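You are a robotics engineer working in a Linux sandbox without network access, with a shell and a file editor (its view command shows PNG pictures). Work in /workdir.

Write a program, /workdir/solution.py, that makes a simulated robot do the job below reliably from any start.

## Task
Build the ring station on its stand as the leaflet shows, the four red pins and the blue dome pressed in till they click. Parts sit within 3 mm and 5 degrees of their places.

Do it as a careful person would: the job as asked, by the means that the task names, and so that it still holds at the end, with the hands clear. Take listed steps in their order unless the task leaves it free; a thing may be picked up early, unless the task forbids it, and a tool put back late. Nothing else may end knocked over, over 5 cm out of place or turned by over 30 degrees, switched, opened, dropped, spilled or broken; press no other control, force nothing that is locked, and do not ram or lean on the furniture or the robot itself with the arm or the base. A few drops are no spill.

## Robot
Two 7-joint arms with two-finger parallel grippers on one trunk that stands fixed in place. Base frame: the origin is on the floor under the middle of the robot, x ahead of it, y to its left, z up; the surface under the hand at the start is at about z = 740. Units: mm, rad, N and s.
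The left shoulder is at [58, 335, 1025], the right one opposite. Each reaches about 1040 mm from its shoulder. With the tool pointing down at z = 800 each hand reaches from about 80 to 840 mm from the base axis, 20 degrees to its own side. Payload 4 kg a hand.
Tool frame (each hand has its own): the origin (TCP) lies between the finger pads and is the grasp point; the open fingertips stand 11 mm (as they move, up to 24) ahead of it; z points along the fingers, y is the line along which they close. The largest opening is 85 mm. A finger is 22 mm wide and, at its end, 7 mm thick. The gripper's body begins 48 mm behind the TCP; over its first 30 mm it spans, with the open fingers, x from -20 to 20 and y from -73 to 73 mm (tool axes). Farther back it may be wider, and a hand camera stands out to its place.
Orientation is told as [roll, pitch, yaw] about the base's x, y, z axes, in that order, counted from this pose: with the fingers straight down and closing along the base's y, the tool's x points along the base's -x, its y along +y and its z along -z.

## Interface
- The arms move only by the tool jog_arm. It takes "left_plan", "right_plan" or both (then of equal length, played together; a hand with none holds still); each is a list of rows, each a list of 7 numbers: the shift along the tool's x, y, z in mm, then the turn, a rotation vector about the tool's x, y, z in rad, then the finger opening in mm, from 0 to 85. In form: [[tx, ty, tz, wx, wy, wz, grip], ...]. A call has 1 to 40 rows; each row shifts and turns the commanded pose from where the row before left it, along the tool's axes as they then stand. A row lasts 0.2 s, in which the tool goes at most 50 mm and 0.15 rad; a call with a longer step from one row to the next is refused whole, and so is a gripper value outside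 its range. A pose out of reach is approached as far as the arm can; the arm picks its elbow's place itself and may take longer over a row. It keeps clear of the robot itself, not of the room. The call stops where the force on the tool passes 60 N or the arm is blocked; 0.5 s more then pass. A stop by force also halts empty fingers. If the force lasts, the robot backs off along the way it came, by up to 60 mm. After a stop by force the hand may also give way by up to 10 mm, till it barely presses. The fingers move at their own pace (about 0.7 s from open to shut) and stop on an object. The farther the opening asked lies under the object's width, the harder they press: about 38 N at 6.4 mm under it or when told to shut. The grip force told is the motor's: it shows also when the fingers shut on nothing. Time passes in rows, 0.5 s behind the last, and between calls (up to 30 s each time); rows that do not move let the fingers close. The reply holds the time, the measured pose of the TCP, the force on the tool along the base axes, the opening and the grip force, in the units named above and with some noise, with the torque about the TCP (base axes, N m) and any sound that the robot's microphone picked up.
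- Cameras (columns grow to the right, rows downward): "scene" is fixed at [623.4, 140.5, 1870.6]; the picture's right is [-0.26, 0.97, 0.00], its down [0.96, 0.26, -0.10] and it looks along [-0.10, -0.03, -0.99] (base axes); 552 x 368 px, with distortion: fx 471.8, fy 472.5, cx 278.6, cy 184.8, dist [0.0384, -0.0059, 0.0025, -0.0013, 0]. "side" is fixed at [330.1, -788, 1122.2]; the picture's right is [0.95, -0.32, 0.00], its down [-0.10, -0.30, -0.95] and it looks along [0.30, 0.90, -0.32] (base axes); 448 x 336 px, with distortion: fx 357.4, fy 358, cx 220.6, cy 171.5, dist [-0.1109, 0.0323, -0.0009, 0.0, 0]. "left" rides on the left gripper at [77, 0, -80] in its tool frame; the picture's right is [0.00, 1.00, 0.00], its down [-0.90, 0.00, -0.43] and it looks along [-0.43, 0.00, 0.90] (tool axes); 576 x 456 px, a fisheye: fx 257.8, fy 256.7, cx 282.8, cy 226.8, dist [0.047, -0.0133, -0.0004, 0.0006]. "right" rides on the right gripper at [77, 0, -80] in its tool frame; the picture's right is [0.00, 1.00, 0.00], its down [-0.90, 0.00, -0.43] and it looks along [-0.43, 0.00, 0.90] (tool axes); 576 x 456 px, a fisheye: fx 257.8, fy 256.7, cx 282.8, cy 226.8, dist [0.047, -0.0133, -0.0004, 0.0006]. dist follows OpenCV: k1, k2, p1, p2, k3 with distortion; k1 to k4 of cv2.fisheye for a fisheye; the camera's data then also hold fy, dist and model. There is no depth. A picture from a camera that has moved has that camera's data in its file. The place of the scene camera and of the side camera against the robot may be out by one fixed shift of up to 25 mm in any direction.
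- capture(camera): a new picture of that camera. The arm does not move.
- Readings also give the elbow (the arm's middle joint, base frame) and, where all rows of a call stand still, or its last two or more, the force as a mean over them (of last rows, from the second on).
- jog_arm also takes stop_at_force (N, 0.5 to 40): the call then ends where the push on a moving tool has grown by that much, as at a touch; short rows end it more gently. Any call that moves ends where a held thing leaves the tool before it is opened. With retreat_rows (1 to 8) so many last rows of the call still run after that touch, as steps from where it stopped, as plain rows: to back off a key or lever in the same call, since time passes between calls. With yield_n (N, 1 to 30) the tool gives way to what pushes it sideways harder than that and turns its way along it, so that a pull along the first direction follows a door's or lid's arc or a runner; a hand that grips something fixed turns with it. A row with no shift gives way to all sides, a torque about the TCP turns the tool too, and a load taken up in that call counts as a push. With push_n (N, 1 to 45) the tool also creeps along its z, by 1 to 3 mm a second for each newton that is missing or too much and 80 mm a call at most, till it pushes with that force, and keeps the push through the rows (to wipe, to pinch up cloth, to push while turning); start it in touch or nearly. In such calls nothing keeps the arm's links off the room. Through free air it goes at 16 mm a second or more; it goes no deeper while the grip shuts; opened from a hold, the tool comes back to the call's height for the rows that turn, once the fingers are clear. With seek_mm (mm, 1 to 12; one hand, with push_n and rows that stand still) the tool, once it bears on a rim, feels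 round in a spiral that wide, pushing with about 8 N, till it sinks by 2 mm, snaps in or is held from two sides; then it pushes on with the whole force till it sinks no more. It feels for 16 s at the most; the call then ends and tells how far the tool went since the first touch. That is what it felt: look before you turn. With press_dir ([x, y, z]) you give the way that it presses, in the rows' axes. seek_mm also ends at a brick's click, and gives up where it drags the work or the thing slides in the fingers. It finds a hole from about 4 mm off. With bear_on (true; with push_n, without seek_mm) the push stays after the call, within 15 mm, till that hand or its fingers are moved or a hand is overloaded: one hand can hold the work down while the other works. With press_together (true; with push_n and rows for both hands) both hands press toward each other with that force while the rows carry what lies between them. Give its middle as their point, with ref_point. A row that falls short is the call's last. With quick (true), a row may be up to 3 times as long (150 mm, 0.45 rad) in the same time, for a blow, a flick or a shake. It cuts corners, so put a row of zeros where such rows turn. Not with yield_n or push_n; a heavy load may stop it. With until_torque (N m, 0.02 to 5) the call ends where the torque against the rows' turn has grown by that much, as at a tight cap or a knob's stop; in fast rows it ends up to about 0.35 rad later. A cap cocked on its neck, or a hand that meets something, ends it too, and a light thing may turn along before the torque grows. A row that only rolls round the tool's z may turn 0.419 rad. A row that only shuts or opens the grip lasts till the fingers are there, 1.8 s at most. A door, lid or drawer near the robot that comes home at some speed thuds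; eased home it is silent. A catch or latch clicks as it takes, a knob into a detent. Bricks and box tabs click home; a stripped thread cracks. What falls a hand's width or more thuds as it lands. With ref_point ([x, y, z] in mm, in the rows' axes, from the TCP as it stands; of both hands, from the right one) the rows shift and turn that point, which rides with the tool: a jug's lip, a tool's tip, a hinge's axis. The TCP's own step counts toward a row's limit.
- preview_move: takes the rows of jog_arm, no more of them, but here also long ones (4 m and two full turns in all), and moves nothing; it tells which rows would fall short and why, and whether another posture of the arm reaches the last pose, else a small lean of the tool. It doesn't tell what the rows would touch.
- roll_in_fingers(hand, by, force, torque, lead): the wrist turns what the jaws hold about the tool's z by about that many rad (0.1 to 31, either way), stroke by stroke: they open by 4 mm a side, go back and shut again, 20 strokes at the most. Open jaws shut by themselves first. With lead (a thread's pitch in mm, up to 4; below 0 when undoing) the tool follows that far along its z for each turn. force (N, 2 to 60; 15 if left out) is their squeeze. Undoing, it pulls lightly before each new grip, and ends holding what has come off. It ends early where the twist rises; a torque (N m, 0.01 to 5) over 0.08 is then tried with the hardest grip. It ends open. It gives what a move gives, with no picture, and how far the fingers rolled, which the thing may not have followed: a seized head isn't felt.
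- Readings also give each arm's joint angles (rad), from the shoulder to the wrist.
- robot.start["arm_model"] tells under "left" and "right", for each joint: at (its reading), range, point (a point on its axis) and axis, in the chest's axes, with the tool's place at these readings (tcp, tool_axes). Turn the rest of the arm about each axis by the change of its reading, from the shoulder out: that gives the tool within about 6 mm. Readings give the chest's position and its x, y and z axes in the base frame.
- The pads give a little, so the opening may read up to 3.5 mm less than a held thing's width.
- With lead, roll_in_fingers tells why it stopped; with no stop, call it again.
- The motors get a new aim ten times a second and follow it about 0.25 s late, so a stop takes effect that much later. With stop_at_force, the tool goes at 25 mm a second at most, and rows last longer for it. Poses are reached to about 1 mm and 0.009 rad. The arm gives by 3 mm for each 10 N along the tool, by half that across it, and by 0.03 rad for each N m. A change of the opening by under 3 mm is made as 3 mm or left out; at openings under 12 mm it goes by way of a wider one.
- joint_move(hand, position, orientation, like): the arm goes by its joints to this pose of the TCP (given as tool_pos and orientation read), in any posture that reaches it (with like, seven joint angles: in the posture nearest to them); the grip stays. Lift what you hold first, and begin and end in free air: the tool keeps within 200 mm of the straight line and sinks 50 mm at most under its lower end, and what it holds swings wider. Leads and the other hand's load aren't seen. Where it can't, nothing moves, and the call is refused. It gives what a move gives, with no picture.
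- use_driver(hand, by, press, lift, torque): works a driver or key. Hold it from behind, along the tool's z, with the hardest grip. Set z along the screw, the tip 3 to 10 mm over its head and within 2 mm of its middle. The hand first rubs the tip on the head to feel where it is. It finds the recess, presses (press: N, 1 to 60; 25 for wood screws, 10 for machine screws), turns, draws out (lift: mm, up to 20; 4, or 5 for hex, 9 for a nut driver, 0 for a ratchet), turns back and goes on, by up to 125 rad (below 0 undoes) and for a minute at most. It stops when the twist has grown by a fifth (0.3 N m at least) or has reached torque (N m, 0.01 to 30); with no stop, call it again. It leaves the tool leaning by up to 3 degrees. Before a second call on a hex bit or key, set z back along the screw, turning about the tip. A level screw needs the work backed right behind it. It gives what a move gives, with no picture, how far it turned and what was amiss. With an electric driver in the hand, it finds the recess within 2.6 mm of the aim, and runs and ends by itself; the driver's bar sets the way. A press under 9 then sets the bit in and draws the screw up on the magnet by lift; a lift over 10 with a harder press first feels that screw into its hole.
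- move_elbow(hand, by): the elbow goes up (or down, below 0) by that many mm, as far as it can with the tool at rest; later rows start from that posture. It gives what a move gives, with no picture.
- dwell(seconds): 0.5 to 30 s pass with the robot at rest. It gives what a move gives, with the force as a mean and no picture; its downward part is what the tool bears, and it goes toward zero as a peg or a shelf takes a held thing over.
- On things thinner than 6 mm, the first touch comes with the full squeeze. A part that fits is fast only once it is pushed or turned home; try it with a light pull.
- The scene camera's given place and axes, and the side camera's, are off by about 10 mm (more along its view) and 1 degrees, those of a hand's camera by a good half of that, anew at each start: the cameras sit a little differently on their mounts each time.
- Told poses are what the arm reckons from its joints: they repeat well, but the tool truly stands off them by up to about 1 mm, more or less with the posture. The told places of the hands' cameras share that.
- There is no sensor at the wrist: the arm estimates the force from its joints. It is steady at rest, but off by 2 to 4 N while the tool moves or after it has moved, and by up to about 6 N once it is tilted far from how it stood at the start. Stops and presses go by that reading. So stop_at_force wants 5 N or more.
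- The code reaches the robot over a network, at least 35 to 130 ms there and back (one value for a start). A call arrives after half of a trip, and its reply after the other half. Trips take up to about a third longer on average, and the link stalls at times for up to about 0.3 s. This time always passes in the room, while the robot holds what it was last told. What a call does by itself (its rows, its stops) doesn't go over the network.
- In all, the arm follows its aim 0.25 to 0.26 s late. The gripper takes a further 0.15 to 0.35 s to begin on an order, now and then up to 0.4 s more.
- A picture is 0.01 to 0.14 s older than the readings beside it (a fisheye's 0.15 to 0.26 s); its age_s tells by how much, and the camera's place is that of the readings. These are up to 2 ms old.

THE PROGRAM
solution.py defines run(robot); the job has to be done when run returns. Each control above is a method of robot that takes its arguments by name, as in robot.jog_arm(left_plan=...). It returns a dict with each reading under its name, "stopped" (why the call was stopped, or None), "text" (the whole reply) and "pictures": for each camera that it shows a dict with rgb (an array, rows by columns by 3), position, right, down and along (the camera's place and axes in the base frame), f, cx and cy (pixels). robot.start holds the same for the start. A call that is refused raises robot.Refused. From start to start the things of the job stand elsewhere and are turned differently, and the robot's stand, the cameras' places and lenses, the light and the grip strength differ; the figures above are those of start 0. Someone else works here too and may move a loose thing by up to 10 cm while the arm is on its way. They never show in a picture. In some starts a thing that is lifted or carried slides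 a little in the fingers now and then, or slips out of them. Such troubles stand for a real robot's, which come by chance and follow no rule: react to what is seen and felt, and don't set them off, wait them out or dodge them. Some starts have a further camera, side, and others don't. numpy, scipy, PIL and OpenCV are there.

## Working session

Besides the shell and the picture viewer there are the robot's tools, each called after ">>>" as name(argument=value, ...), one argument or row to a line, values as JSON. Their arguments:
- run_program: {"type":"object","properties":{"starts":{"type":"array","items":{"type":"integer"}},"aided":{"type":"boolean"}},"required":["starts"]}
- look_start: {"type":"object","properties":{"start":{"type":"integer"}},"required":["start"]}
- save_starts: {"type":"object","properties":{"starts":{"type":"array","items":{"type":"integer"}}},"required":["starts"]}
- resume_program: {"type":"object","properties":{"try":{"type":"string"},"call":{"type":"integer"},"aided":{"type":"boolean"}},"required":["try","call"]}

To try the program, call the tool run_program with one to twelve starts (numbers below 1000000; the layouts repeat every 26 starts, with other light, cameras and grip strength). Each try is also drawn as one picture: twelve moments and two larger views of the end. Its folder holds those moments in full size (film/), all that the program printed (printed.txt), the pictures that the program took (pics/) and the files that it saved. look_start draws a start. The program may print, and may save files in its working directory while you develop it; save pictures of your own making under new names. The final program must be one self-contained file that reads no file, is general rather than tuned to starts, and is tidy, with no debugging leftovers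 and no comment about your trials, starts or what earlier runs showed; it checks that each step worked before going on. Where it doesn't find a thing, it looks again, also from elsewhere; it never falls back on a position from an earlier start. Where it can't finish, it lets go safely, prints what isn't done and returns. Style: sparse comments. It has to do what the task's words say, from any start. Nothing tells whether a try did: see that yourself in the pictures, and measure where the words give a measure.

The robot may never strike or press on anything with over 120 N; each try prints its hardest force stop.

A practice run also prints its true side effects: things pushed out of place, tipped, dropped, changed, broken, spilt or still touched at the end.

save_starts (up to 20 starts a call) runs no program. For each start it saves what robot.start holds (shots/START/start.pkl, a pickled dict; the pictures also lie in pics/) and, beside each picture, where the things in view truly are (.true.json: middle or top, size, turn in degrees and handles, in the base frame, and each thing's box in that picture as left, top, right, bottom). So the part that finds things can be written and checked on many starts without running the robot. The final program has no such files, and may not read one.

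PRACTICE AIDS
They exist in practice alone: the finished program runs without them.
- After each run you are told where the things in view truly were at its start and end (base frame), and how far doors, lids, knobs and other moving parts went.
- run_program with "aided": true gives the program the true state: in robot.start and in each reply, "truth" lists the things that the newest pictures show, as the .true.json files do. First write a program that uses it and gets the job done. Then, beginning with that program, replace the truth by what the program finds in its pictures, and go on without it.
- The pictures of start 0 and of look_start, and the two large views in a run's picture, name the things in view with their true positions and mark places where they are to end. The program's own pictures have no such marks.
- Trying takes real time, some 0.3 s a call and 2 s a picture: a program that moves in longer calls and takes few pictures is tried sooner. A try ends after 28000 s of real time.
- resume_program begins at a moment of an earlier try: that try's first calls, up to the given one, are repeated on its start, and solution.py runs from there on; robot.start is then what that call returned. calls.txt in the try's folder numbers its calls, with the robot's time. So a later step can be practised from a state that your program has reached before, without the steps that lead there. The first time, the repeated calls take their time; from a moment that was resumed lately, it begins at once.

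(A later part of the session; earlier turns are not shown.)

```bash
cd /workdir && for r in 25 17 9 3; do echo == $r; grep -E "TROUBLE|travel|detour|lost|wiggle" runs/015_start$r/log.txt | cut -c1-130; done; grep -E "step|press" runs/015_start25/log.txt | sed -E 's/([0-9]\.[0-9])[0-9]([],])/\1\2/g; s/, / /g' | cut -c1-150 | awk '$3<2 || $2=="press"'
```

```text
== 25
466 lost blue dome [783.86, -223.55, 753.3] 0.19 0.0
509 detour left [551.25, 36.43, 866.37]
715 lost red pin [400.0, 2.45, 746.54] 0.37 0.28
== 17
452 TROUBLE the red pin is not in the hand as expected
504 TROUBLE the red pin is not in the hand as expected
571 TROUBLE the red pin is not in the hand as expected
648 TROUBLE the red pin is not in the hand as expected
650 detour left [411.87, -6.85, 792.8]
699 TROUBLE the red pin is not in the hand as expected
== 9
449 TROUBLE the red pin is not in the hand as expected
526 TROUBLE the red pin is not in the hand as expected
572 TROUBLE the red pin is not in the hand as expected
650 TROUBLE the red pin is not in the hand as expected
778 lost red pin [391.06, 94.54, 746.4] 0.32 0.32
778 TROUBLE the red pin does not lie as expected
== 3
362  wiggle [0.3, 0.14, -11.9] [-3.6, -1.2, 10.6] None
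670 TROUBLE the red pin is not in the hand as expected
720 TROUBLE the red pin is not in the hand as expected
937 travel failed right False [0.92, 0.89, 0.13, 1.03, 0.24, 1.11, -1.05] [1.17, 1.17, 0.0, 0.65, 0.37, 1.19, -1.25] None
937 detour right [443.6, 309.79, 822.49]
946 travel failed right False [0.94, 0.94, 0.04, 0.95, 0.24, 1.14, -0.98] [1.17, 1.17, 0.0, 0.65, 0.37, 1.19, -1.25] None
946 TROUBLE found no way to a pose
955 TROUBLE the fingers met something at the drum
962 TROUBLE the fingers met something at the drum
968 TROUBLE the fingers met something at the drum
975 TROUBLE the fingers met something at the drum
444    step 1.0 [3.1 2.0 15.2] [-2.3 -3.4 12.4] ["right joints allow a turn about the tool's z of: [3.142 -3.142]"]
445    step -2.0 [3.2 1.8 15.1] [-1.9 -2.7 14.2] ["right joints allow a turn about the tool's z of: [3.142 -3.142]"]
447    step -5.0 [3.6 1.6 14.8] [-2.7 -3.5 17.0] ["right joints allow a turn about the tool's z of: [3.142 -3.142]"]
448    step -8.0 [3.8 1.9 14.7] [-3.2 -4.8 19.9] ["right joints allow a turn about the tool's z of: [3.142 -3.142]"]
449    step -11.0 [4.3 2.3 14.4] [-4.5 -5.8 22.8] ["right joints allow a turn about the tool's z of: [3.142 -3.142]"]
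451    step -14.0 [4.4 2.2 14.3] [-4.5 -5.6 24.6] ["right joints allow a turn about the tool's z of: [3.142 -3.142]"]
452    step -17.0 [4.7 2.4 14.1] [-5.5 -6.3 27.4] ["right joints allow a turn about the tool's z of: [3.142 -3.142]"]
454    step -20.0 [4.9 2.7 14.2] [-6.7 -7.3 30.4] ["right joints allow a turn about the tool's z of: [3.142 -3.142]"]
454  press 0.3 [4.9 2.7 14.2] [-6.7 -7.3 30.4] []
552    step 1.0 [0.2 -0.1 4.5] [0.1 1.2 6.9] ["left joints allow a turn about the tool's z of: [3.665 -3.665]"]
553    step -2.0 [0.5 0.5 1.8] [-0.3 1.2 6.9] ["left joints allow a turn about the tool's z of: [3.665 -3.665]"]
555    step -5.0 [0.5 0.2 -0.3] [0.1 1.5 8.5] ["left joints allow a turn about the tool's z of: [3.665 -3.665]" 'heard: snap']
556    step -8.0 [0.8 -0.1 -0.4] [-1.2 3.3 12.3] ["left joints allow a turn about the tool's z of: [3.665 -3.665]"]
558    step -11.0 [0.7 0.0 -0.6] [-1.3 3.4 16.9] ["left joints allow a turn about the tool's z of: [3.665 -3.665]"]
559    step -14.0 [0.8 0.0 -0.7] [-2.9 4.3 21.6] ["left joints allow a turn about the tool's z of: [3.665 -3.665]"]
560    step -17.0 [0.8 -0.1 -0.8] [-4.6 5.0 26.4] ["left joints allow a turn about the tool's z of: [3.665 -3.665]"]
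562    step -20.0 [0.8 0.1 -0.9] [-5.8 5.9 31.0] ["left joints allow a turn about the tool's z of: [3.665 -3.665]"]
562  press 0 [0.8 0.1 -0.9] [-5.8 5.9 31.0] []
667    step 1.0 [2.0 1.8 13.9] [-2.7 -3.1 14.5] ["right joints allow a turn about the tool's z of: [3.316 -3.316]"]
669    step -2.0 [2.5 2.1 13.7] [-5.1 -3.9 18.0] ["right joints allow a turn about the tool's z of: [3.316 -3.316]"]
670    step -5.0 [2.5 2.2 13.4] [-5.8 -4.6 20.0] ["right joints allow a turn about the tool's z of: [3.316 -3.316]"]
672    step -8.0 [2.7 2.3 13.2] [-6.0 -4.3 23.2] ["right joints allow a turn about the tool's z of: [3.316 -3.316]"]
673    step -11.0 [2.7 2.7 12.9] [-6.4 -5.1 26.6] ["right joints allow a turn about the tool's z of: [3.316 -3.316]"]
674    step -14.0 [3.1 2.9 12.6] [-8.9 -6.0 30.2] ["right joints allow a turn about the tool's z of: [3.316 -3.316]"]
676    step -17.0 [3.0 3.2 12.4] [-8.8 -6.7 32.4] ["right joints allow a turn about the tool's z of: [3.316 -3.316]"]
677    step -20.0 [3.3 3.0 12.1] [-10.2 -6.5 35.6] ["right joints allow a turn about the tool's z of: [3.316 -3.316]"]
677  press 0.15 [3.3 3.0 12.1] [-10.2 -6.5 35.6] []
780    step 1.0 [1.9 2.1 14.7] [-2.8 -3.1 15.1] ["right joints allow a turn about the tool's z of: [3.316 -3.316]"]
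781    step -2.0 [2.0 2.3 14.5] [-3.1 -3.2 18.3] ["right joints allow a turn about the tool's z of: [3.316 -3.316]"]
783    step -5.0 [2.1 2.7 14.1] [-3.9 -4.2 21.7] ["right joints allow a turn about the tool's z of: [3.316 -3.316]"]
784    step -8.0 [2.2 3.0 13.9] [-4.8 -4.9 24.8] ["right joints allow a turn about the tool's z of: [3.316 -3.316]"]
786    step -11.0 [2.3 3.3 13.8] [-6.0 -6.1 28.3] ["right joints allow a turn about the tool's z of: [3.316 -3.316]"]
787    step -14.0 [2.4 3.4 13.6] [-5.9 -6.0 31.3] ["right joints allow a turn about the tool's z of: [3.316 -3.316]"]
788    step -17.0 [2.5 3.7 13.4] [-6.9 -7.2 34.6] ["right joints allow a turn about the tool's z of: [3.316 -3.316]"]
790    step -20.0 [2.5 4.2 13.4] [-7.7 -7.8 36.9] ["right joints allow a turn about the tool's z of: [3.316 -3.316]"]
790  press 0.15 [2.5 4.2 13.4] [-7.7 -7.8 36.9] []
907    step -1.0 [0.8 0.3 2.9] [-2.3 -2.0 6.7] ["right joints allow a turn about the tool's z of: [3.316 -3.316]"]
908    step -4.0 [0.9 0.3 2.8] [-3.2 -2.8 9.0] ["right joints allow a turn about the tool's z of: [3.316 -3.316]"]
910    step -7.0 [0.9 0.2 2.7] [-2.9 -2.3 12.1] ["right joints allow a turn about the tool's z of: [3.316 -3.316]"]
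911    step -10.0 [1.7 0.8 1.8] [-2.6 -2.7 15.2] ["right joints allow a turn about the tool's z of: [3.316 -3.316]"]
913    step -13.0 [1.5 0.8 1.3] [-5.3 -3.7 19.1] ["right joints allow a turn about the tool's z of: [3.316 -3.316]" 'heard: snap']
914    step -16.0 [1.5 0.8 1.3] [-5.9 -4.1 21.6] ["right joints allow a turn about the tool's z of: [3.316 -3.316]"]
915    step -19.0 [1.6 0.8 1.3] [-7.0 -5.2 25.2] ["right joints allow a turn about the tool's z of: [3.316 -3.316]"]
917    step -22.0 [1.7 0.8 1.4] [-8.3 -6.1 28.6] ["right joints allow a turn about the tool's z of: [3.316 -3.316]"]
918    step -25.0 [1.8 0.8 1.4] [-9.5 -7.1 31.9] ["right joints allow a turn about the tool's z of: [3.316 -3.316]"]
920    step -28.0 [1.8 0.9 1.4] [-11.0 -8.2 35.5] ["right joints allow a turn about the tool's z of: [3.316 -3.316]"]
921    step -31.0 [1.9 0.9 1.4] [-12.2 -9.2 39.0] ["right joints allow a turn about the tool's z of: [3.316 -3.316]"]
921  press 0.15 [1.9 0.9 1.4] [-12.2 -9.2 39.0] []
```

```bash
cd /workdir; ls; wc -l src/*.py; cat build.sh; cat src/a_base.py src/dev.py src/b_arm.py
```

```text
__pycache__
base.py
build.sh
devlib.py
dset.py
geo1.py
geo2.py
geo3.py
geo4.py
geo5.py
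geo6.py
geolib.py
ks.py
lg.sh
log.txt
mont.py
pics
runs
shots
sim.py
solution.py
src
start0
sub.py
t1.py
t10.py
t2.py
t3.py
t4.py
t5.py
t6.py
t7.py
t8.py
t9.py
tr.py
v
why.py
   90 src/a_base.py
  148 src/b_arm.py
   86 src/c_shape.py
  130 src/d_view.py
   33 src/dev.py
  148 src/e_kit.py
  102 src/f_kind.py
  182 src/g_cell.py
  181 src/h_eyes.py
  129 src/i_plan.py
  241 src/j_work.py
   40 src/run_data.py
   18 src/run_t.py
 1528 total
cd /workdir && cat src/a_base.py src/dev.py src/b_arm.py src/c_shape.py src/d_view.py src/e_kit.py src/f_kind.py src/g_cell.py src/h_eyes.py src/i_plan.py src/j_work.py > solution.py && python -m py_compile solution.py && python -m pyflakes solution.py 2>/dev/null; wc -l solution.py
"""Builds the ring station: grey ring, white ring, pins, spoke cross, drum, dome."""
import collections
import functools
import itertools

import cv2
import numpy as np
from scipy.ndimage import map_coordinates
from scipy.optimize import least_squares
from scipy.spatial.transform import Rotation

X, Y, Z = np.eye(3)
DOWN = np.diag([-1.0, 1.0, -1.0])
TURN = 2 * np.pi


class Trouble(Exception):
    """A step did not work."""


# ---------------------------------------------------------------- poses

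def unit(v):
    v = np.asarray(v, float)
    return v / np.maximum(np.linalg.norm(v, axis=-1, keepdims=True), 1e-12)


def rot(v):
    return cv2.Rodrigues(np.asarray(v, float))[0]


def rotvec(R):
    return Rotation.from_matrix(R).as_rotvec()


def pose(p=(0, 0, 0), R=np.eye(3)):
    T = np.eye(4)
    T[:3, :3], T[:3, 3] = R, p
    return T


def spin(v):
    return pose(R=rot(v))


def inv(T):
    return pose(-T[:3, :3].T @ T[:3, 3], T[:3, :3].T)


def carry(T, points):
    return np.asarray(points, float) @ T[:3, :3].T + T[:3, 3]


def nudged(T, d):
    """T shifted by d[:3] and turned by d[3:] about its origin, in the outer axes."""
    return pose(T[:3, 3] + d[:3], rot(d[3:6]) @ T[:3, :3])


def offset(A, B):
    return np.r_[B[:3, 3] - A[:3, 3], rotvec(B[:3, :3] @ A[:3, :3].T)]


def between(A, B, step=40.0):
    """Poses from A (left out) to B, near enough to each other for one row each."""
    d = offset(A, B)
    n = int(np.ceil(max(np.linalg.norm(d[:3]) / step, np.linalg.norm(d[3:]) / 0.1) - 1e-3))
    return [nudged(A, d * (i + 1) / n) for i in range(n)]


def raised(T, dz):
    return pose(dz * Z) @ T


def heading(v):
    return np.arctan2(v[1], v[0])


def wrap(a, period=TURN):
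    return (a + period / 2) % period - period / 2


def polar(radius, angle, z=0.0):
    radius, angle, z = np.broadcast_arrays(radius, angle, z)
    return np.stack([radius * np.cos(angle), radius * np.sin(angle), z], -1).astype(float)


def hand_pose(p, yaw=0.0, lean=(0, 0, 0)):
    return pose(p, rot(lean) @ rot(yaw * Z) @ DOWN)


VERBOSE, LOGFILE, SHOTS = 1, open('log.txt', 'w'), []  # DEV
def log(*a, v=0):  # DEV
    a = [np.round(x, 2).tolist() if isinstance(x, (np.ndarray, float, np.floating)) else x for x in a]  # DEV
    print('%.0f' % Arm.clock, *a, file=LOGFILE, flush=True)  # DEV
def keep(tag, view, items):  # DEV
    if tag:  # DEV
        im = (255 * (np.clip(view.rgb, 0, 255) / 255) ** 0.7).astype(np.uint8)[..., ::-1]  # DEV
        SHOTS.append(['k%03d_%s_%.0f.jpg' % (len(SHOTS), tag, Arm.clock), cv2.resize(im, None, fx=2, fy=2, interpolation=cv2.INTER_CUBIC)])  # DEV
    name, im = SHOTS[-1]  # DEV
    for shape, T in items:  # DEV
        e = view.edges(shape, T, 3)  # DEV
        for p, h in zip((view.project(carry(T, e[4])) + .5) * 2 - .5, (e[2] * np.exp(-.5 * (e[1] / .9) ** 2)).max(1)) if e else []:  # DEV
            cv2.circle(im, (int(p[0] * 16), int(p[1] * 16)), 10, (0, 255, 0) if h > .4 else (255, 0, 255), -1, cv2.LINE_AA, 4)  # DEV
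    cv2.imwrite(name, im, [1, 90])  # DEV
    if len(SHOTS) > 1: SHOTS[-2][1] = None  # DEV
import pickle, glob  # DEV
def checkpoint(b):  # DEV
    b.arms[0].pause()  # DEV
    ki = b.kinds.index  # DEV
    d = dict(t=Arm.clock, start={k: v for k, v in b.robot.start.items() if k in ('arm_model', 'chest position')}, bench=b.bench, slid=b.slid, gone=b.gone,  # DEV
             loose=[(ki(p.kind), p.pose, p.spread is FLAT) for p in b.loose], placed=[(ki(p.kind), p.pose) for p in b.placed],  # DEV
             arms=[dict(mount=a.mount, stand=a.stand, balance=a.balance, aim=a.aim, grip=a.grip) for a in b.arms], at=b.arms[0].at)  # DEV
    pickle.dump(d, open('ck_%.1f.pkl' % Arm.clock, 'wb'))  # DEV
def resumed(robot):  # DEV
    t = robot.start.get('t', 0)  # DEV
    if t < 1: return None  # DEV
    files = sorted(glob.glob('/workdir/runs/*/ck_%.1f.pkl' % t))  # DEV
    d = min((pickle.load(open(f, 'rb')) for f in files[::-1]), key=lambda d: np.linalg.norm(d['at'][:3, 3] - robot.start['left_tool_pos']))  # DEV
    robot.start.update(d['start'])  # DEV
    b = Builder(robot); b.settle_on(d['bench']); b.slid, b.gone = d['slid'], d['gone']  # DEV
    b.loose = [Part(b.kinds[k], T, FLAT if f else TIPPED) for k, T, f in d['loose']]; b.placed = [Part(b.kinds[k], T) for k, T in d['placed']]  # DEV
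    for a, s in zip(b.arms, d['arms']): a.__dict__.update(s)  # DEV
    return b  # DEV
# ---------------------------------------------------------------- arms

class Chain:
    """Kinematics of one arm."""

    def __init__(self, model, chest):
        self.at = np.array(model["at"])
        self.limit = np.array(model["range"])
        self.point = np.array(model["point"]) + chest
        self.axis = unit(model["axis"])
        self.tool = pose(np.array(model["tcp"]) + chest, np.array(model["tool_axes"]).T)
        self.shoulder, elbow, wrist = self.point[[1, 3, 5]]
        self.span = np.linalg.norm(elbow - self.shoulder) + np.linalg.norm(wrist - elbow)
        self.wrist = carry(inv(self.tool), wrist)

    def forward(self, q):
        R, t, axes, points = np.eye(3), np.zeros(3), [], []
        for axis, point, angle in zip(self.axis, self.point, q - self.at):
            axes.append(R @ axis)
            points.append(R @ point + t)
            step = rot(axes[-1] * angle)
            R, t = step @ R, step @ (t - points[-1]) + points[-1]
        T = pose(t, R) @ self.tool
        return T, np.vstack([np.cross(axes, T[:3, 3] - np.array(points)).T, np.transpose(axes)])

    def slack(self, T):
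        """How much farther the wrist could go from the shoulder."""
        return self.span - np.linalg.norm(carry(T, self.wrist) - self.shoulder)

    def drawn_in(self, T):
        """T, shifted toward the shoulder if it is out of reach."""
        back = unit((self.shoulder - carry(T, self.wrist)) * [1, 1, 0])
        return pose(1.15 * max(0, 7 - self.slack(T)) * back) @ T

    def solve(self, T, swivel):
        q = np.array([0, 0.8, swivel, 1.2, 0, 1.1, 0])
        q[0] = heading(carry(T, self.wrist) - self.shoulder) * self.axis[0, 2]
        now, J = self.forward(q)
        q[6] = offset(now, T)[3:] @ J[3:, 6]
        free, weight = [0, 1, 3, 4, 5, 6], np.array([1, 1, 1, 200, 200, 200])
        for _ in range(40):
            now, J = self.forward(q)
            miss = offset(now, T) * weight
            if np.abs(miss).max() < 0.1:
                return wrap(q)
            J = J[:, free] * weight[:, None]
            step = np.linalg.solve(J.T @ J + 20 * np.eye(6), J.T @ miss)
            q[free] += step / max(1, np.abs(step).max() / 0.4)
            q[3] = max(q[3], 0.1)
        return None

    def posture(self, T):
        """Joint angles for T with the elbow high, the wrist bent and room left in every joint."""
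        if self.slack(T) < 6:
            return None
        q = self.solve(T, 0)
        room = q is not None and (q > self.limit[:, 0] + 0.2).all() and (q < self.limit[:, 1] - 0.2).all()
        return q if room and q[5] > 0.3 and abs(q[6]) < 2.75 else None


class Arm:
    clock = 0  # DEV
    def __init__(self, robot, side):
        self.robot, self.side = robot, side
        self.sign = 1 if side == "left" else -1
        start = robot.start
        self.chain = Chain(start["arm_model"][side], np.array(start["chest position"]))
        self.mount, self.stand = np.eye(4), None
        self.grip, self.balance = 85.0, np.zeros(3)
        self.part = self.grasp = self.gripped = self.held = None
        self.read(start)
        self.aim = self.at.copy()

    def read(self, reply):
        def value(name):
            return np.array(reply[f"{self.side}_{name}"], float)
        turn = Rotation.from_euler("xyz", value("orientation")).as_matrix()
        self.at = pose(value("tool_pos"), turn @ DOWN)
        self.force, self.q = value("contact_force"), value("joint angles")
        self.opening, self.squeeze = float(value("opening")), float(value("gripper_force"))
        self.text, self.stopped = reply["text"], reply.get("stopped")
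        Arm.clock = reply.get("t", 0)  # DEV

    def body(self):
        """Points of the hand and of what it holds, in the tool's frame."""
        return body_points(self.opening, self.part and self.part.kind, self.held)

    def jog(self, rows, **options):
        reply = self.robot.jog_arm(**{self.side + "_plan": rows}, **options)
        self.read(reply)
        return reply

    def follow(self, path, rest=0, **options):
        """Goes through the poses; returns False if it was stopped or fell short."""
        self.stopped = None
        for first in range(0, len(path), 36):
            stops = [self.aim] + path[first:first + 36]
            steps = [inv(a) @ b for a, b in zip(stops, stops[1:])]
            rows = [[*step[:3, 3], *rotvec(step[:3, :3]), self.grip] for step in steps]
            reply = self.jog(np.array(rows + [[0] * 6 + [self.grip]] * rest).tolist(), **options)
            if reply["stopped"] or "out of reach" in self.text:
                self.aim = self.at.copy()
                return False
            self.aim = stops[-1].copy()
        return True

    def through(self, *poses):
        return self.follow([P for A, B in zip((self.aim, *poses), poses) for P in between(A, B)])

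    def line(self, T, step=40.0, **options):
        start, d = self.aim, offset(self.aim, T)
        if self.follow(between(start, T, step), **options):
            return True
        share = (self.at[:3, 3] - start[:3, 3]) @ d[:3] / max(d[:3] @ d[:3], 1e-6)
        halt = nudged(start, d * share)
        if np.abs(offset(halt, self.at) / [3, 3, 3, 0.02, 0.02, 0.02]).max() < 1:
            self.aim = halt
        return False

    def shift(self, v, **options):
        return self.line(pose(v) @ self.aim, **options)

    def swing(self, T, q, splits=2):
        """Moves through free air by the joints, into a posture like q; in halves if that is refused."""
        angles = Rotation.from_matrix(T[:3, :3] @ DOWN).as_euler("xyz")
        try:
            self.read(self.robot.joint_move(hand=self.side, position=T[:3, 3].tolist(),
                                            orientation=angles.tolist(), like=q.tolist()))
        except self.robot.Refused as why:
            log('refused', splits, why, self.q, q)  # DEV
            middle = (self.q + q) / 2
            return (splits > 0 and self.swing(self.chain.forward(middle)[0], middle, splits - 1)
                    and self.swing(T, q, splits - 1))
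        self.aim = T.copy()
        if self.stopped or np.linalg.norm(offset(T, self.at)[:3]) > 6:
            self.aim = self.at.copy()
            return False
        return True

    def fingers(self, opening):
        if opening != self.grip:
            self.grip = float(opening)
            self.jog([[0.0] * 6 + [self.grip]] * 2)

    def pause(self, seconds=0.5):
        self.read(self.robot.dwell(seconds=seconds))
```

```bash
cd /workdir; cat src/c_shape.py src/d_view.py src/e_kit.py
```

```text
# ---------------------------------------------------------------- shapes

def spaced(a, b, gap):
    """Middles of the pieces of the line a-b."""
    a, b = np.asarray(a, float), np.asarray(b, float)
    n = max(1, round(np.linalg.norm(b - a) / gap))
    return a + np.outer((np.arange(n) + 0.5) / n, b - a)


def circle(radius, n, start=0.0, end=TURN):
    return polar(radius, np.linspace(start, end, n + 1))[:, :2]


def rectangle(x, y):
    return np.array([[-x, -y], [x, -y], [x, y], [-x, y]]) / 2


class Shape:
    """Edge samples (place, direction, both faces' normals, is it sharp) and surface points."""

    def __init__(self, gap=2.0):
        self.gap = gap
        self.edges, self.skin = np.zeros((0, 13)), np.zeros((0, 3))

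    def edge(self, places, direction, first, second, sharp):
        columns = np.broadcast_arrays(places, direction, first, second)
        self.edges = np.vstack([self.edges, np.c_[(*columns, np.full(len(places), sharp))]])

    def ring(self, at, radius, first, second, sharp=True):
        angle = np.linspace(0, TURN, max(12, round(TURN * radius / self.gap)), endpoint=False)
        self.edge(at + polar(radius, angle), polar(1, angle + TURN / 4),
                  polar(first[0], angle, first[1]), polar(second[0], angle, second[1]), sharp)
        return self

    def hole(self, at, radius):
        return self.ring(np.array(at, float), radius, (0, 1), (0, 1))

    def lathe(self, profile, at=(0, 0, 0), facets=36):
        """Solid of revolution; the profile (radius, height) runs upward along the outside."""
        profile, at = np.array(profile, float), np.array(at, float)
        ways = unit(np.diff(profile, axis=0))
        normals = ways[:, ::-1] * [1, -1]
        angle = np.linspace(0, TURN, facets, endpoint=False)
        for i, (way, normal) in enumerate(zip(ways, normals)):
            if i:
                self.ring(at + profile[i, 1] * Z, profile[i, 0], normals[i - 1], normal, way @ ways[i - 1] < 0.5)
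            for r, z in spaced(profile[i], profile[i + 1], self.gap):
                around = np.linspace(0, TURN, int(TURN * r / self.gap) + 3)
                self.skin = np.vstack([self.skin, at + polar(r, around, z)])
                if normal[0] > 0.05:
                    self.edge(at + polar(r, angle, z), polar(way[0], angle, way[1]),
                              polar(normal[0], angle - np.pi / facets, normal[1]),
                              polar(normal[0], angle + np.pi / facets, normal[1]), False)
        return self

    def prism(self, outline, low, high):
        """Upright prism over a counter-clockwise outline."""
        corners = np.c_[outline, np.zeros(len(outline))]
        ways = unit(np.roll(corners, -1, 0) - corners)
        normals = np.cross(ways, Z)
        levels = np.linspace(low, high, int((high - low) / self.gap) + 2)
        skin = [self.skin]
        for i, corner in enumerate(corners):
            places = spaced(corner, corners[(i + 1) % len(corners)], self.gap)
            self.edge(places + high * Z, ways[i], normals[i], Z, True)
            self.edge(places + low * Z, ways[i], normals[i], -Z, True)
            if ways[i] @ ways[i - 1] < 0.8:
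                self.edge(spaced(corner + low * Z, corner + high * Z, self.gap), Z,
                          normals[i - 1], normals[i], True)
            skin += [places + level * Z for level in levels]
        grid = itertools.product(*(np.arange(a, b, self.gap) for a, b in zip(outline.min(0), outline.max(0))))
        border = outline.astype(np.float32)
        face = np.array([(*p, 0) for p in grid if cv2.pointPolygonTest(border, p, False) >= 0])
        self.skin = np.vstack(skin + [face + high * Z, face + low * Z])
        return self

    def seen_from(self, eye):
        edges = self.edges
        toward = unit(eye - edges[:, :3])
        first, second = (toward * edges[:, 6:9]).sum(1), (toward * edges[:, 9:12]).sum(1)
        outline = first * second < 0
        crease = (edges[:, 12] > 0) & (first > 0) & (second > 0)
        keep = outline | crease
        return edges[keep, :3], edges[keep, 3:6], outline[keep]


# ---------------------------------------------------------------- pictures

class View:
    """A hand camera's picture, with the camera's pose."""

    def __init__(self, picture, mount=np.eye(4)):
        axes = np.column_stack([picture[name] for name in ("right", "down", "along")])
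        self.told = pose(picture["position"], Rotation.from_matrix(axes).as_matrix())
        self.pose = self.told @ mount
        self.focal = np.array([picture["f"], picture["fy"]])
        self.centre = np.array([picture["cx"], picture["cy"]])
        self.lens = np.r_[np.array(picture["dist"])[::-1], 1]
        self.rgb = cv2.GaussianBlur(picture["rgb"].astype(np.float32), (0, 0), 0.7)
        self.balance = np.zeros(3)
        self.size = np.array(self.rgb.shape[1::-1])
        self.depth = np.full(self.size[::-1] // 2 + 1, 1e4, np.float32)
        light = cv2.GaussianBlur(self.rgb.mean(2), (0, 0), 5)[..., None] + 25
        mixed = self.rgb @ np.float32([[0.3, 0.7, 0.4], [0.5, -0.7, 0.4], [0.2, 0, -0.8]])
        self.slopes = [cv2.Sobel(mixed, -1, *way, scale=0.125) / light for way in ((1, 0), (0, 1))]

    def project(self, points):
        p = carry(inv(self.pose), points)
        radius = np.hypot(p[..., 0], p[..., 1]) + 1e-9
        angle = np.arctan2(radius, p[..., 2])
        bent = angle * np.polyval(self.lens, np.minimum(angle, 1.5) ** 2)
        return p[..., :2] * (bent / radius)[..., None] * self.focal + self.centre

    def rays(self, pixels):
        p = (np.asarray(pixels, float) - self.centre) / self.focal
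        angle = bent = np.linalg.norm(p, axis=-1, keepdims=True) + 1e-9
        for _ in range(6):
            angle = bent / np.polyval(self.lens, angle ** 2)
        return np.concatenate([p / bent * np.sin(angle), np.cos(angle)], -1) @ self.pose[:3, :3].T

    def framed(self, pixels):
        inside = ((pixels > 3) & (pixels < self.size - 4)).all(-1)
        return inside & (np.linalg.norm(pixels - self.centre, axis=-1) < 0.485 * self.size[0])

    def depths(self, points, spread=3):
        """Coarse depth picture of surface points."""
        pixels = self.project(points)
        keep = ((pixels > 0) & (pixels < self.size)).all(1)
        column, row = (pixels[keep] // 2).astype(int).T
        depth = np.full_like(self.depth, 1e4)
        np.minimum.at(depth, (row, column), np.linalg.norm(points[keep] - self.pose[:3, 3], axis=1))
        return cv2.erode(depth, np.ones((spread, spread), np.uint8))

    def cover(self, points, spread=3):
        self.depth = np.minimum(self.depth, self.depths(points, spread))

    def sees(self, points, depth=None):
        pixels = self.project(points)
        cell = (np.clip(pixels, 0, self.size - 1) // 2).astype(int)
        nearest = (self.depth if depth is None else depth)[cell[..., 1], cell[..., 0]]
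        return self.framed(pixels) & (np.linalg.norm(points - self.pose[:3, 3], axis=-1) < nearest + 9)

    def tints(self, points):
        """Blueness, lack of green and brightness at the points, all as logarithms."""
        red, green, blue = np.log(sample(self.rgb, self.project(points)) + 8).T
        return np.stack([blue - red, (red + blue) / 2 - green, green], -1) - self.balance

    def edges(self, shape, T, reach):
        """For each visible edge sample: the picture's edges across it, and how the pose moves it."""
        places, ways, outline = shape.seen_from(carry(inv(T), self.pose[:3, 3]))
        places, ways = carry(T, places), ways @ T[:3, :3].T
        keep = self.sees(places, np.minimum(self.depth, self.depths(carry(T, shape.skin)) + 6))
        keep &= np.abs((unit(places - self.pose[:3, 3]) * ways).sum(1)) < 0.95
        if keep.sum() < 3:
            return None
        places, ways, pixels = places[keep], ways[keep], self.project(places[keep])
        moves = np.stack([self.project(places + 0.1 * axis) - pixels for axis in np.eye(3)], -1) * 10
        along = unit(np.einsum("nij,nj->ni", moves, ways))
        across = along[:, ::-1] * [1, -1]
        push = np.einsum("ni,nij->nj", across, moves)
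        steps = np.arange(-reach, reach + 1.0)
        line = pixels[:, None] + steps[:, None] * across[:, None]
        du, dv = (sample(slope, line) for slope in self.slopes)
        strong, astray = (np.linalg.norm(du * way[:, None, :1] + dv * way[:, None, 1:], axis=2)
                          for way in (across, along))
        before, middle, after = strong[:, :-2], strong[:, 1:-1], strong[:, 2:]
        peak = (middle > before) & (middle >= after) & (middle > 1.5 * astray[:, 1:-1])
        found = steps[1:-1] + np.clip((before - after) / (2 * (before + after - 2 * middle) - 1e-9), -0.5, 0.5)
        worth = peak * middle ** 2 / (middle ** 2 + 0.035 ** 2)
        best = np.argsort(-worth, axis=1)[:, :4]
        return (np.c_[push, np.cross(places - T[:3, 3], push)], np.take_along_axis(found, best, 1),
                np.take_along_axis(worth, best, 1), outline[keep], carry(inv(T), places))


def sample(image, pixels):
    return np.stack([map_coordinates(image[..., i], [pixels[..., 1], pixels[..., 0]], order=1, mode="nearest")
                     for i in range(3)], -1)


def ramp(value, low, high):
    return np.clip((value - low) / (high - low), 0, 1)


def paints(tints):
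    """How grey or white, how red and how blue; the tints count from the plate's."""
    blueness, no_green = tints[..., 0], tints[..., 1]
    return np.stack([ramp(blueness, -0.58, -0.42) * ramp(blueness, 0.5, 0.3) * ramp(abs(no_green), 0.17, 0.09),
                     ramp(no_green, 0.04, 0.16) * ramp(blueness, -0.3, -0.6),
                     ramp(blueness, 0.2, 0.5) * ramp(blueness / 2 + no_green, 0.1, 0.28)], -1)


class Fit:
    """Pose of a shape from its edges in some views, near a guess with the given spread."""

    def __init__(self, views, shape, guess, spread, reaches=(6, 4), start=None):
        self.pose, self.score, self.count = guess if start is None else start, 0.0, 0
        prior = np.diag(np.asarray(spread, float) ** -2) if np.ndim(spread) == 1 else spread
        self.firmness = prior
        for reach in reaches:
            found = [edges for edges in (view.edges(shape, self.pose, reach) for view in views) if edges]
            if not found:
                self.score = 0.0
                return
            J, where, worth, outline, _ = (np.concatenate(part) for part in zip(*found))
            away, step = offset(guess, self.pose), np.zeros(6)
            for width in np.geomspace(reach / 2.5, 0.7, 14):
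                miss = where - (J @ step)[:, None]
                vote = worth * np.exp(-0.5 * (miss / width) ** 2)
                weight = 0.4 * vote / (vote.sum(1, keepdims=True) + 0.3) / max(width, 1) ** 2
                self.firmness = J.T @ (J * weight.sum(1, keepdims=True)) + prior
                step += np.linalg.solve(self.firmness, J.T @ (weight * miss).sum(1) - prior @ (away + step))
            self.pose = nudged(self.pose, step)
            hits = (worth * np.exp(-0.5 * (miss / 0.9) ** 2)).max(1)
            self.score, self.count = float(np.average(hits, weights=1 + outline)), len(hits)


# ---------------------------------------------------------------- the kit
# Heights are in the stand's frame, whose origin is the middle of the plate's top.

BRICK, RING, SOCKET = 12.8, 80.0, np.radians(34)
BOARD, TABLE, SEAT, POST_TIP, STUD_TIP = -12.8, -21.8, 19.2, 46.2, 65.6
PIN_SHAFT, PIN_HEAD, DRUM_HIGH, DOME_HIGH = 33.0, 12.8, 25.6, 22.6
BOARD_MIDDLE, BOARD_HALF = np.array([5.0, 0.0]), np.array([150.0, 420.0])
TABLE_SPAN = np.array([[-425.0, -600.0], [380.0, 600.0]])
QUARTERS = np.arange(4) * TURN / 4


def stand_shape():
    shape = Shape().prism(rectangle(192, 192), BOARD, 0)
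    for angle in (np.arange(8) + 0.5) * TURN / 8:
        shape.lathe([(7.8, 0), (7.8, SEAT), (2.4, SEAT), (2.4, POST_TIP - 2), (1.6, POST_TIP), (0, POST_TIP)],
                    polar(RING, angle), 24)
    for at in polar(RING, QUARTERS + SOCKET):
        shape.lathe([(7.9, 0), (7.9, SEAT), (0, SEAT)], at, 24).hole(at + SEAT * Z, 2.5)
    shape.lathe([(11.9, 0), (11.9, SEAT), (0, SEAT)]).prism(rectangle(7.8, 7.8), SEAT, 57.3)
    return shape.lathe([(2.4, 57.3), (2.4, STUD_TIP - 1), (1.5, STUD_TIP), (0, STUD_TIP)], facets=24)


def beam_shape(pin_hole):
    half = np.radians(44.8)
    outline = np.vstack([circle(88, 60, -half, half), circle(72, 54, half, -half)])
    shape = Shape().prism(outline - [RING, 0], 0, BRICK)
    for at in polar(RING, [-TURN / 16, TURN / 16, pin_hole], BRICK):
        shape.hole(at - RING * X, 2.75)
    return shape


def cross_shape():
    arm = np.array([[12, -12, 0], [12, -8, 0], [68, -8, 0], [68, 8, 0], [12, 8, 0]])
    shape = Shape().prism(np.vstack([arm @ rot(a * Z).T for a in QUARTERS])[:, :2], 0, BRICK)
    for turn in (rot(a * Z) for a in QUARTERS):
        shape.edge(spaced([4.2, -4, BRICK], [4.2, 4, BRICK], 1) @ turn.T, turn @ Y, Z, Z, True)
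    return shape


def drum_shape():
    shape = Shape(1.5).lathe([(0, 0), (20, 0), (20, DRUM_HIGH), (0, DRUM_HIGH)], facets=48)
    for height in (9.4, 16.2):
        shape.ring(height * Z, 20, (1, 0), (1, 0))
    return shape.hole(DRUM_HIGH * Z, 5.7)


def dome_shape():
    cap = circle(1, 11, 0, TURN / 4) * [15.8, 11.4] + [0, DOME_HIGH - 11.4]
    return Shape(1.5).lathe([(0, 0), (15.8, 0), *cap], facets=48)


def pin_shape():
    return Shape(1.2).lathe([(0, -PIN_SHAFT), (1.2, -PIN_SHAFT), (2.5, 2.6 - PIN_SHAFT), (2.5, 0),
                             (6.9, 0), (6.9, PIN_HEAD), (0, PIN_HEAD)])


def scenery():
    """Surface points of the pin block and the leaflet, and of the board's top."""
    rim = box_points(np.array([[*(BOARD_MIDDLE - BOARD_HALF), BOARD, *(BOARD_MIDDLE + BOARD_HALF), BOARD]]), 2)
    block = Shape(2).prism(rectangle(92, 92) + [75, -335], BOARD, 23).skin
    leaflet = Shape(3).prism(rectangle(345, 424) + [172, 0], -2, 0).skin
    return np.vstack([block, carry(pose([158, 0, -18], rot(-0.955 * Y)), leaflet)]), rim


# ---------------------------------------------------------------- the gripper

CAMERA = pose([77, 0, -80], np.column_stack([Y, unit([-0.902, 0, -0.4316]), unit([-0.4316, 0, 0.902])]))


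def fingertip(opening):
    return np.sqrt(57 ** 2 - (opening / 2 - 6.3) ** 2) - 33


def finger_boxes(opening):
    tip, side = fingertip(opening), opening / 2
    one = np.array([[-11, side, tip - 38, 11, side + 7.5, tip],
                    [-8, side + 7, tip - 38, 8, side + 13, tip - 9],
                    [-14, side + 1, tip - 62, 14, side + 32, tip - 39],
                    [-20, side, -60, 20, side + 16, tip - 42],
                    [-20, 0, -85, 20, max(66, side + 31), -48]])
    return np.vstack([one, one[:, [0, 4, 2, 3, 1, 5]] * [1, -1, 1, 1, -1, 1]])


def hand_boxes(opening):
    return np.vstack([finger_boxes(opening), [[-38, -45, -140, 38, 45, -72], [-48, -48, -330, 88, 48, -138],
                                              [58, -16, -108, 102, 16, -68], [-62, -25, -125, -30, 25, -80]]])


def box_points(boxes, gap):
    points = []
    for box in boxes:
        ticks = [np.linspace(a, b, int((b - a) / gap) + 2) for a, b in zip(box[:3], box[3:])]
        grid = np.stack(np.meshgrid(*ticks), -1).reshape(-1, 3)
        points.append(grid[((grid == box[:3]) | (grid == box[3:])).any(1)])
    return np.vstack(points)


@functools.lru_cache(None)
def hand_points(opening):
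    boxes = hand_boxes(opening)
    return np.vstack([box_points(boxes[[0, 1, 5, 6]], 2.5), box_points(boxes, 9)])


def body_points(opening, kind=None, held=None):
    hand = hand_points(int(np.clip(opening, 0, 85)))
    return np.vstack([hand, carry(held, kind.shape.skin[::3])]) if kind else hand


class Ground:
    """Height map, in 1 mm cells, of the table and what is on it."""
    CORNER, SIZE = np.array([100, -800]), (1100, 1600)

    def __init__(self, heights):
        self.heights = heights

    @classmethod
    def bare(cls, stand):
        grid = np.moveaxis(np.indices(cls.SIZE), 0, -1) + cls.CORNER
        local = (grid - stand[:2, 3]) @ stand[:2, :2]
        on_board = (np.abs(local - BOARD_MIDDLE) < BOARD_HALF).all(-1)
        in_wall = (local > TABLE_SPAN[1] - 20).any(-1)
        return cls(np.float32(stand[2, 3] + np.where(on_board, BOARD, TABLE) + 1000 * in_wall))

    def cells(self, points):
        cells = np.clip(np.round(points[..., :2] - self.CORNER), 0, np.array(self.SIZE) - 1).astype(int)
        return cells[..., 0], cells[..., 1]

    def under(self, points):
        return self.heights[self.cells(points)]

    def plus(self, things, margin):
        """With these things (their surface points) on it, widened by the margin."""
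        heights = self.heights.copy()
        disc = cv2.getStructuringElement(cv2.MORPH_ELLIPSE, (2 * margin + 1,) * 2)
        for points in things:
            cells = np.array(self.cells(points))
            low, high = np.maximum(cells.min(1) - margin, 0), cells.max(1) + margin + 1
            patch = heights[low[0]:high[0], low[1]:high[1]]
            layer = np.zeros_like(patch)
            np.maximum.at(layer, tuple(cells - low[:, None]), points[:, 2])
            np.maximum(patch, cv2.dilate(layer, disc), out=patch)
        return Ground(heights)

    def gap(self, points):
        """How far the points could sink."""
        return float((points[:, 2] - self.under(points)).min())
```

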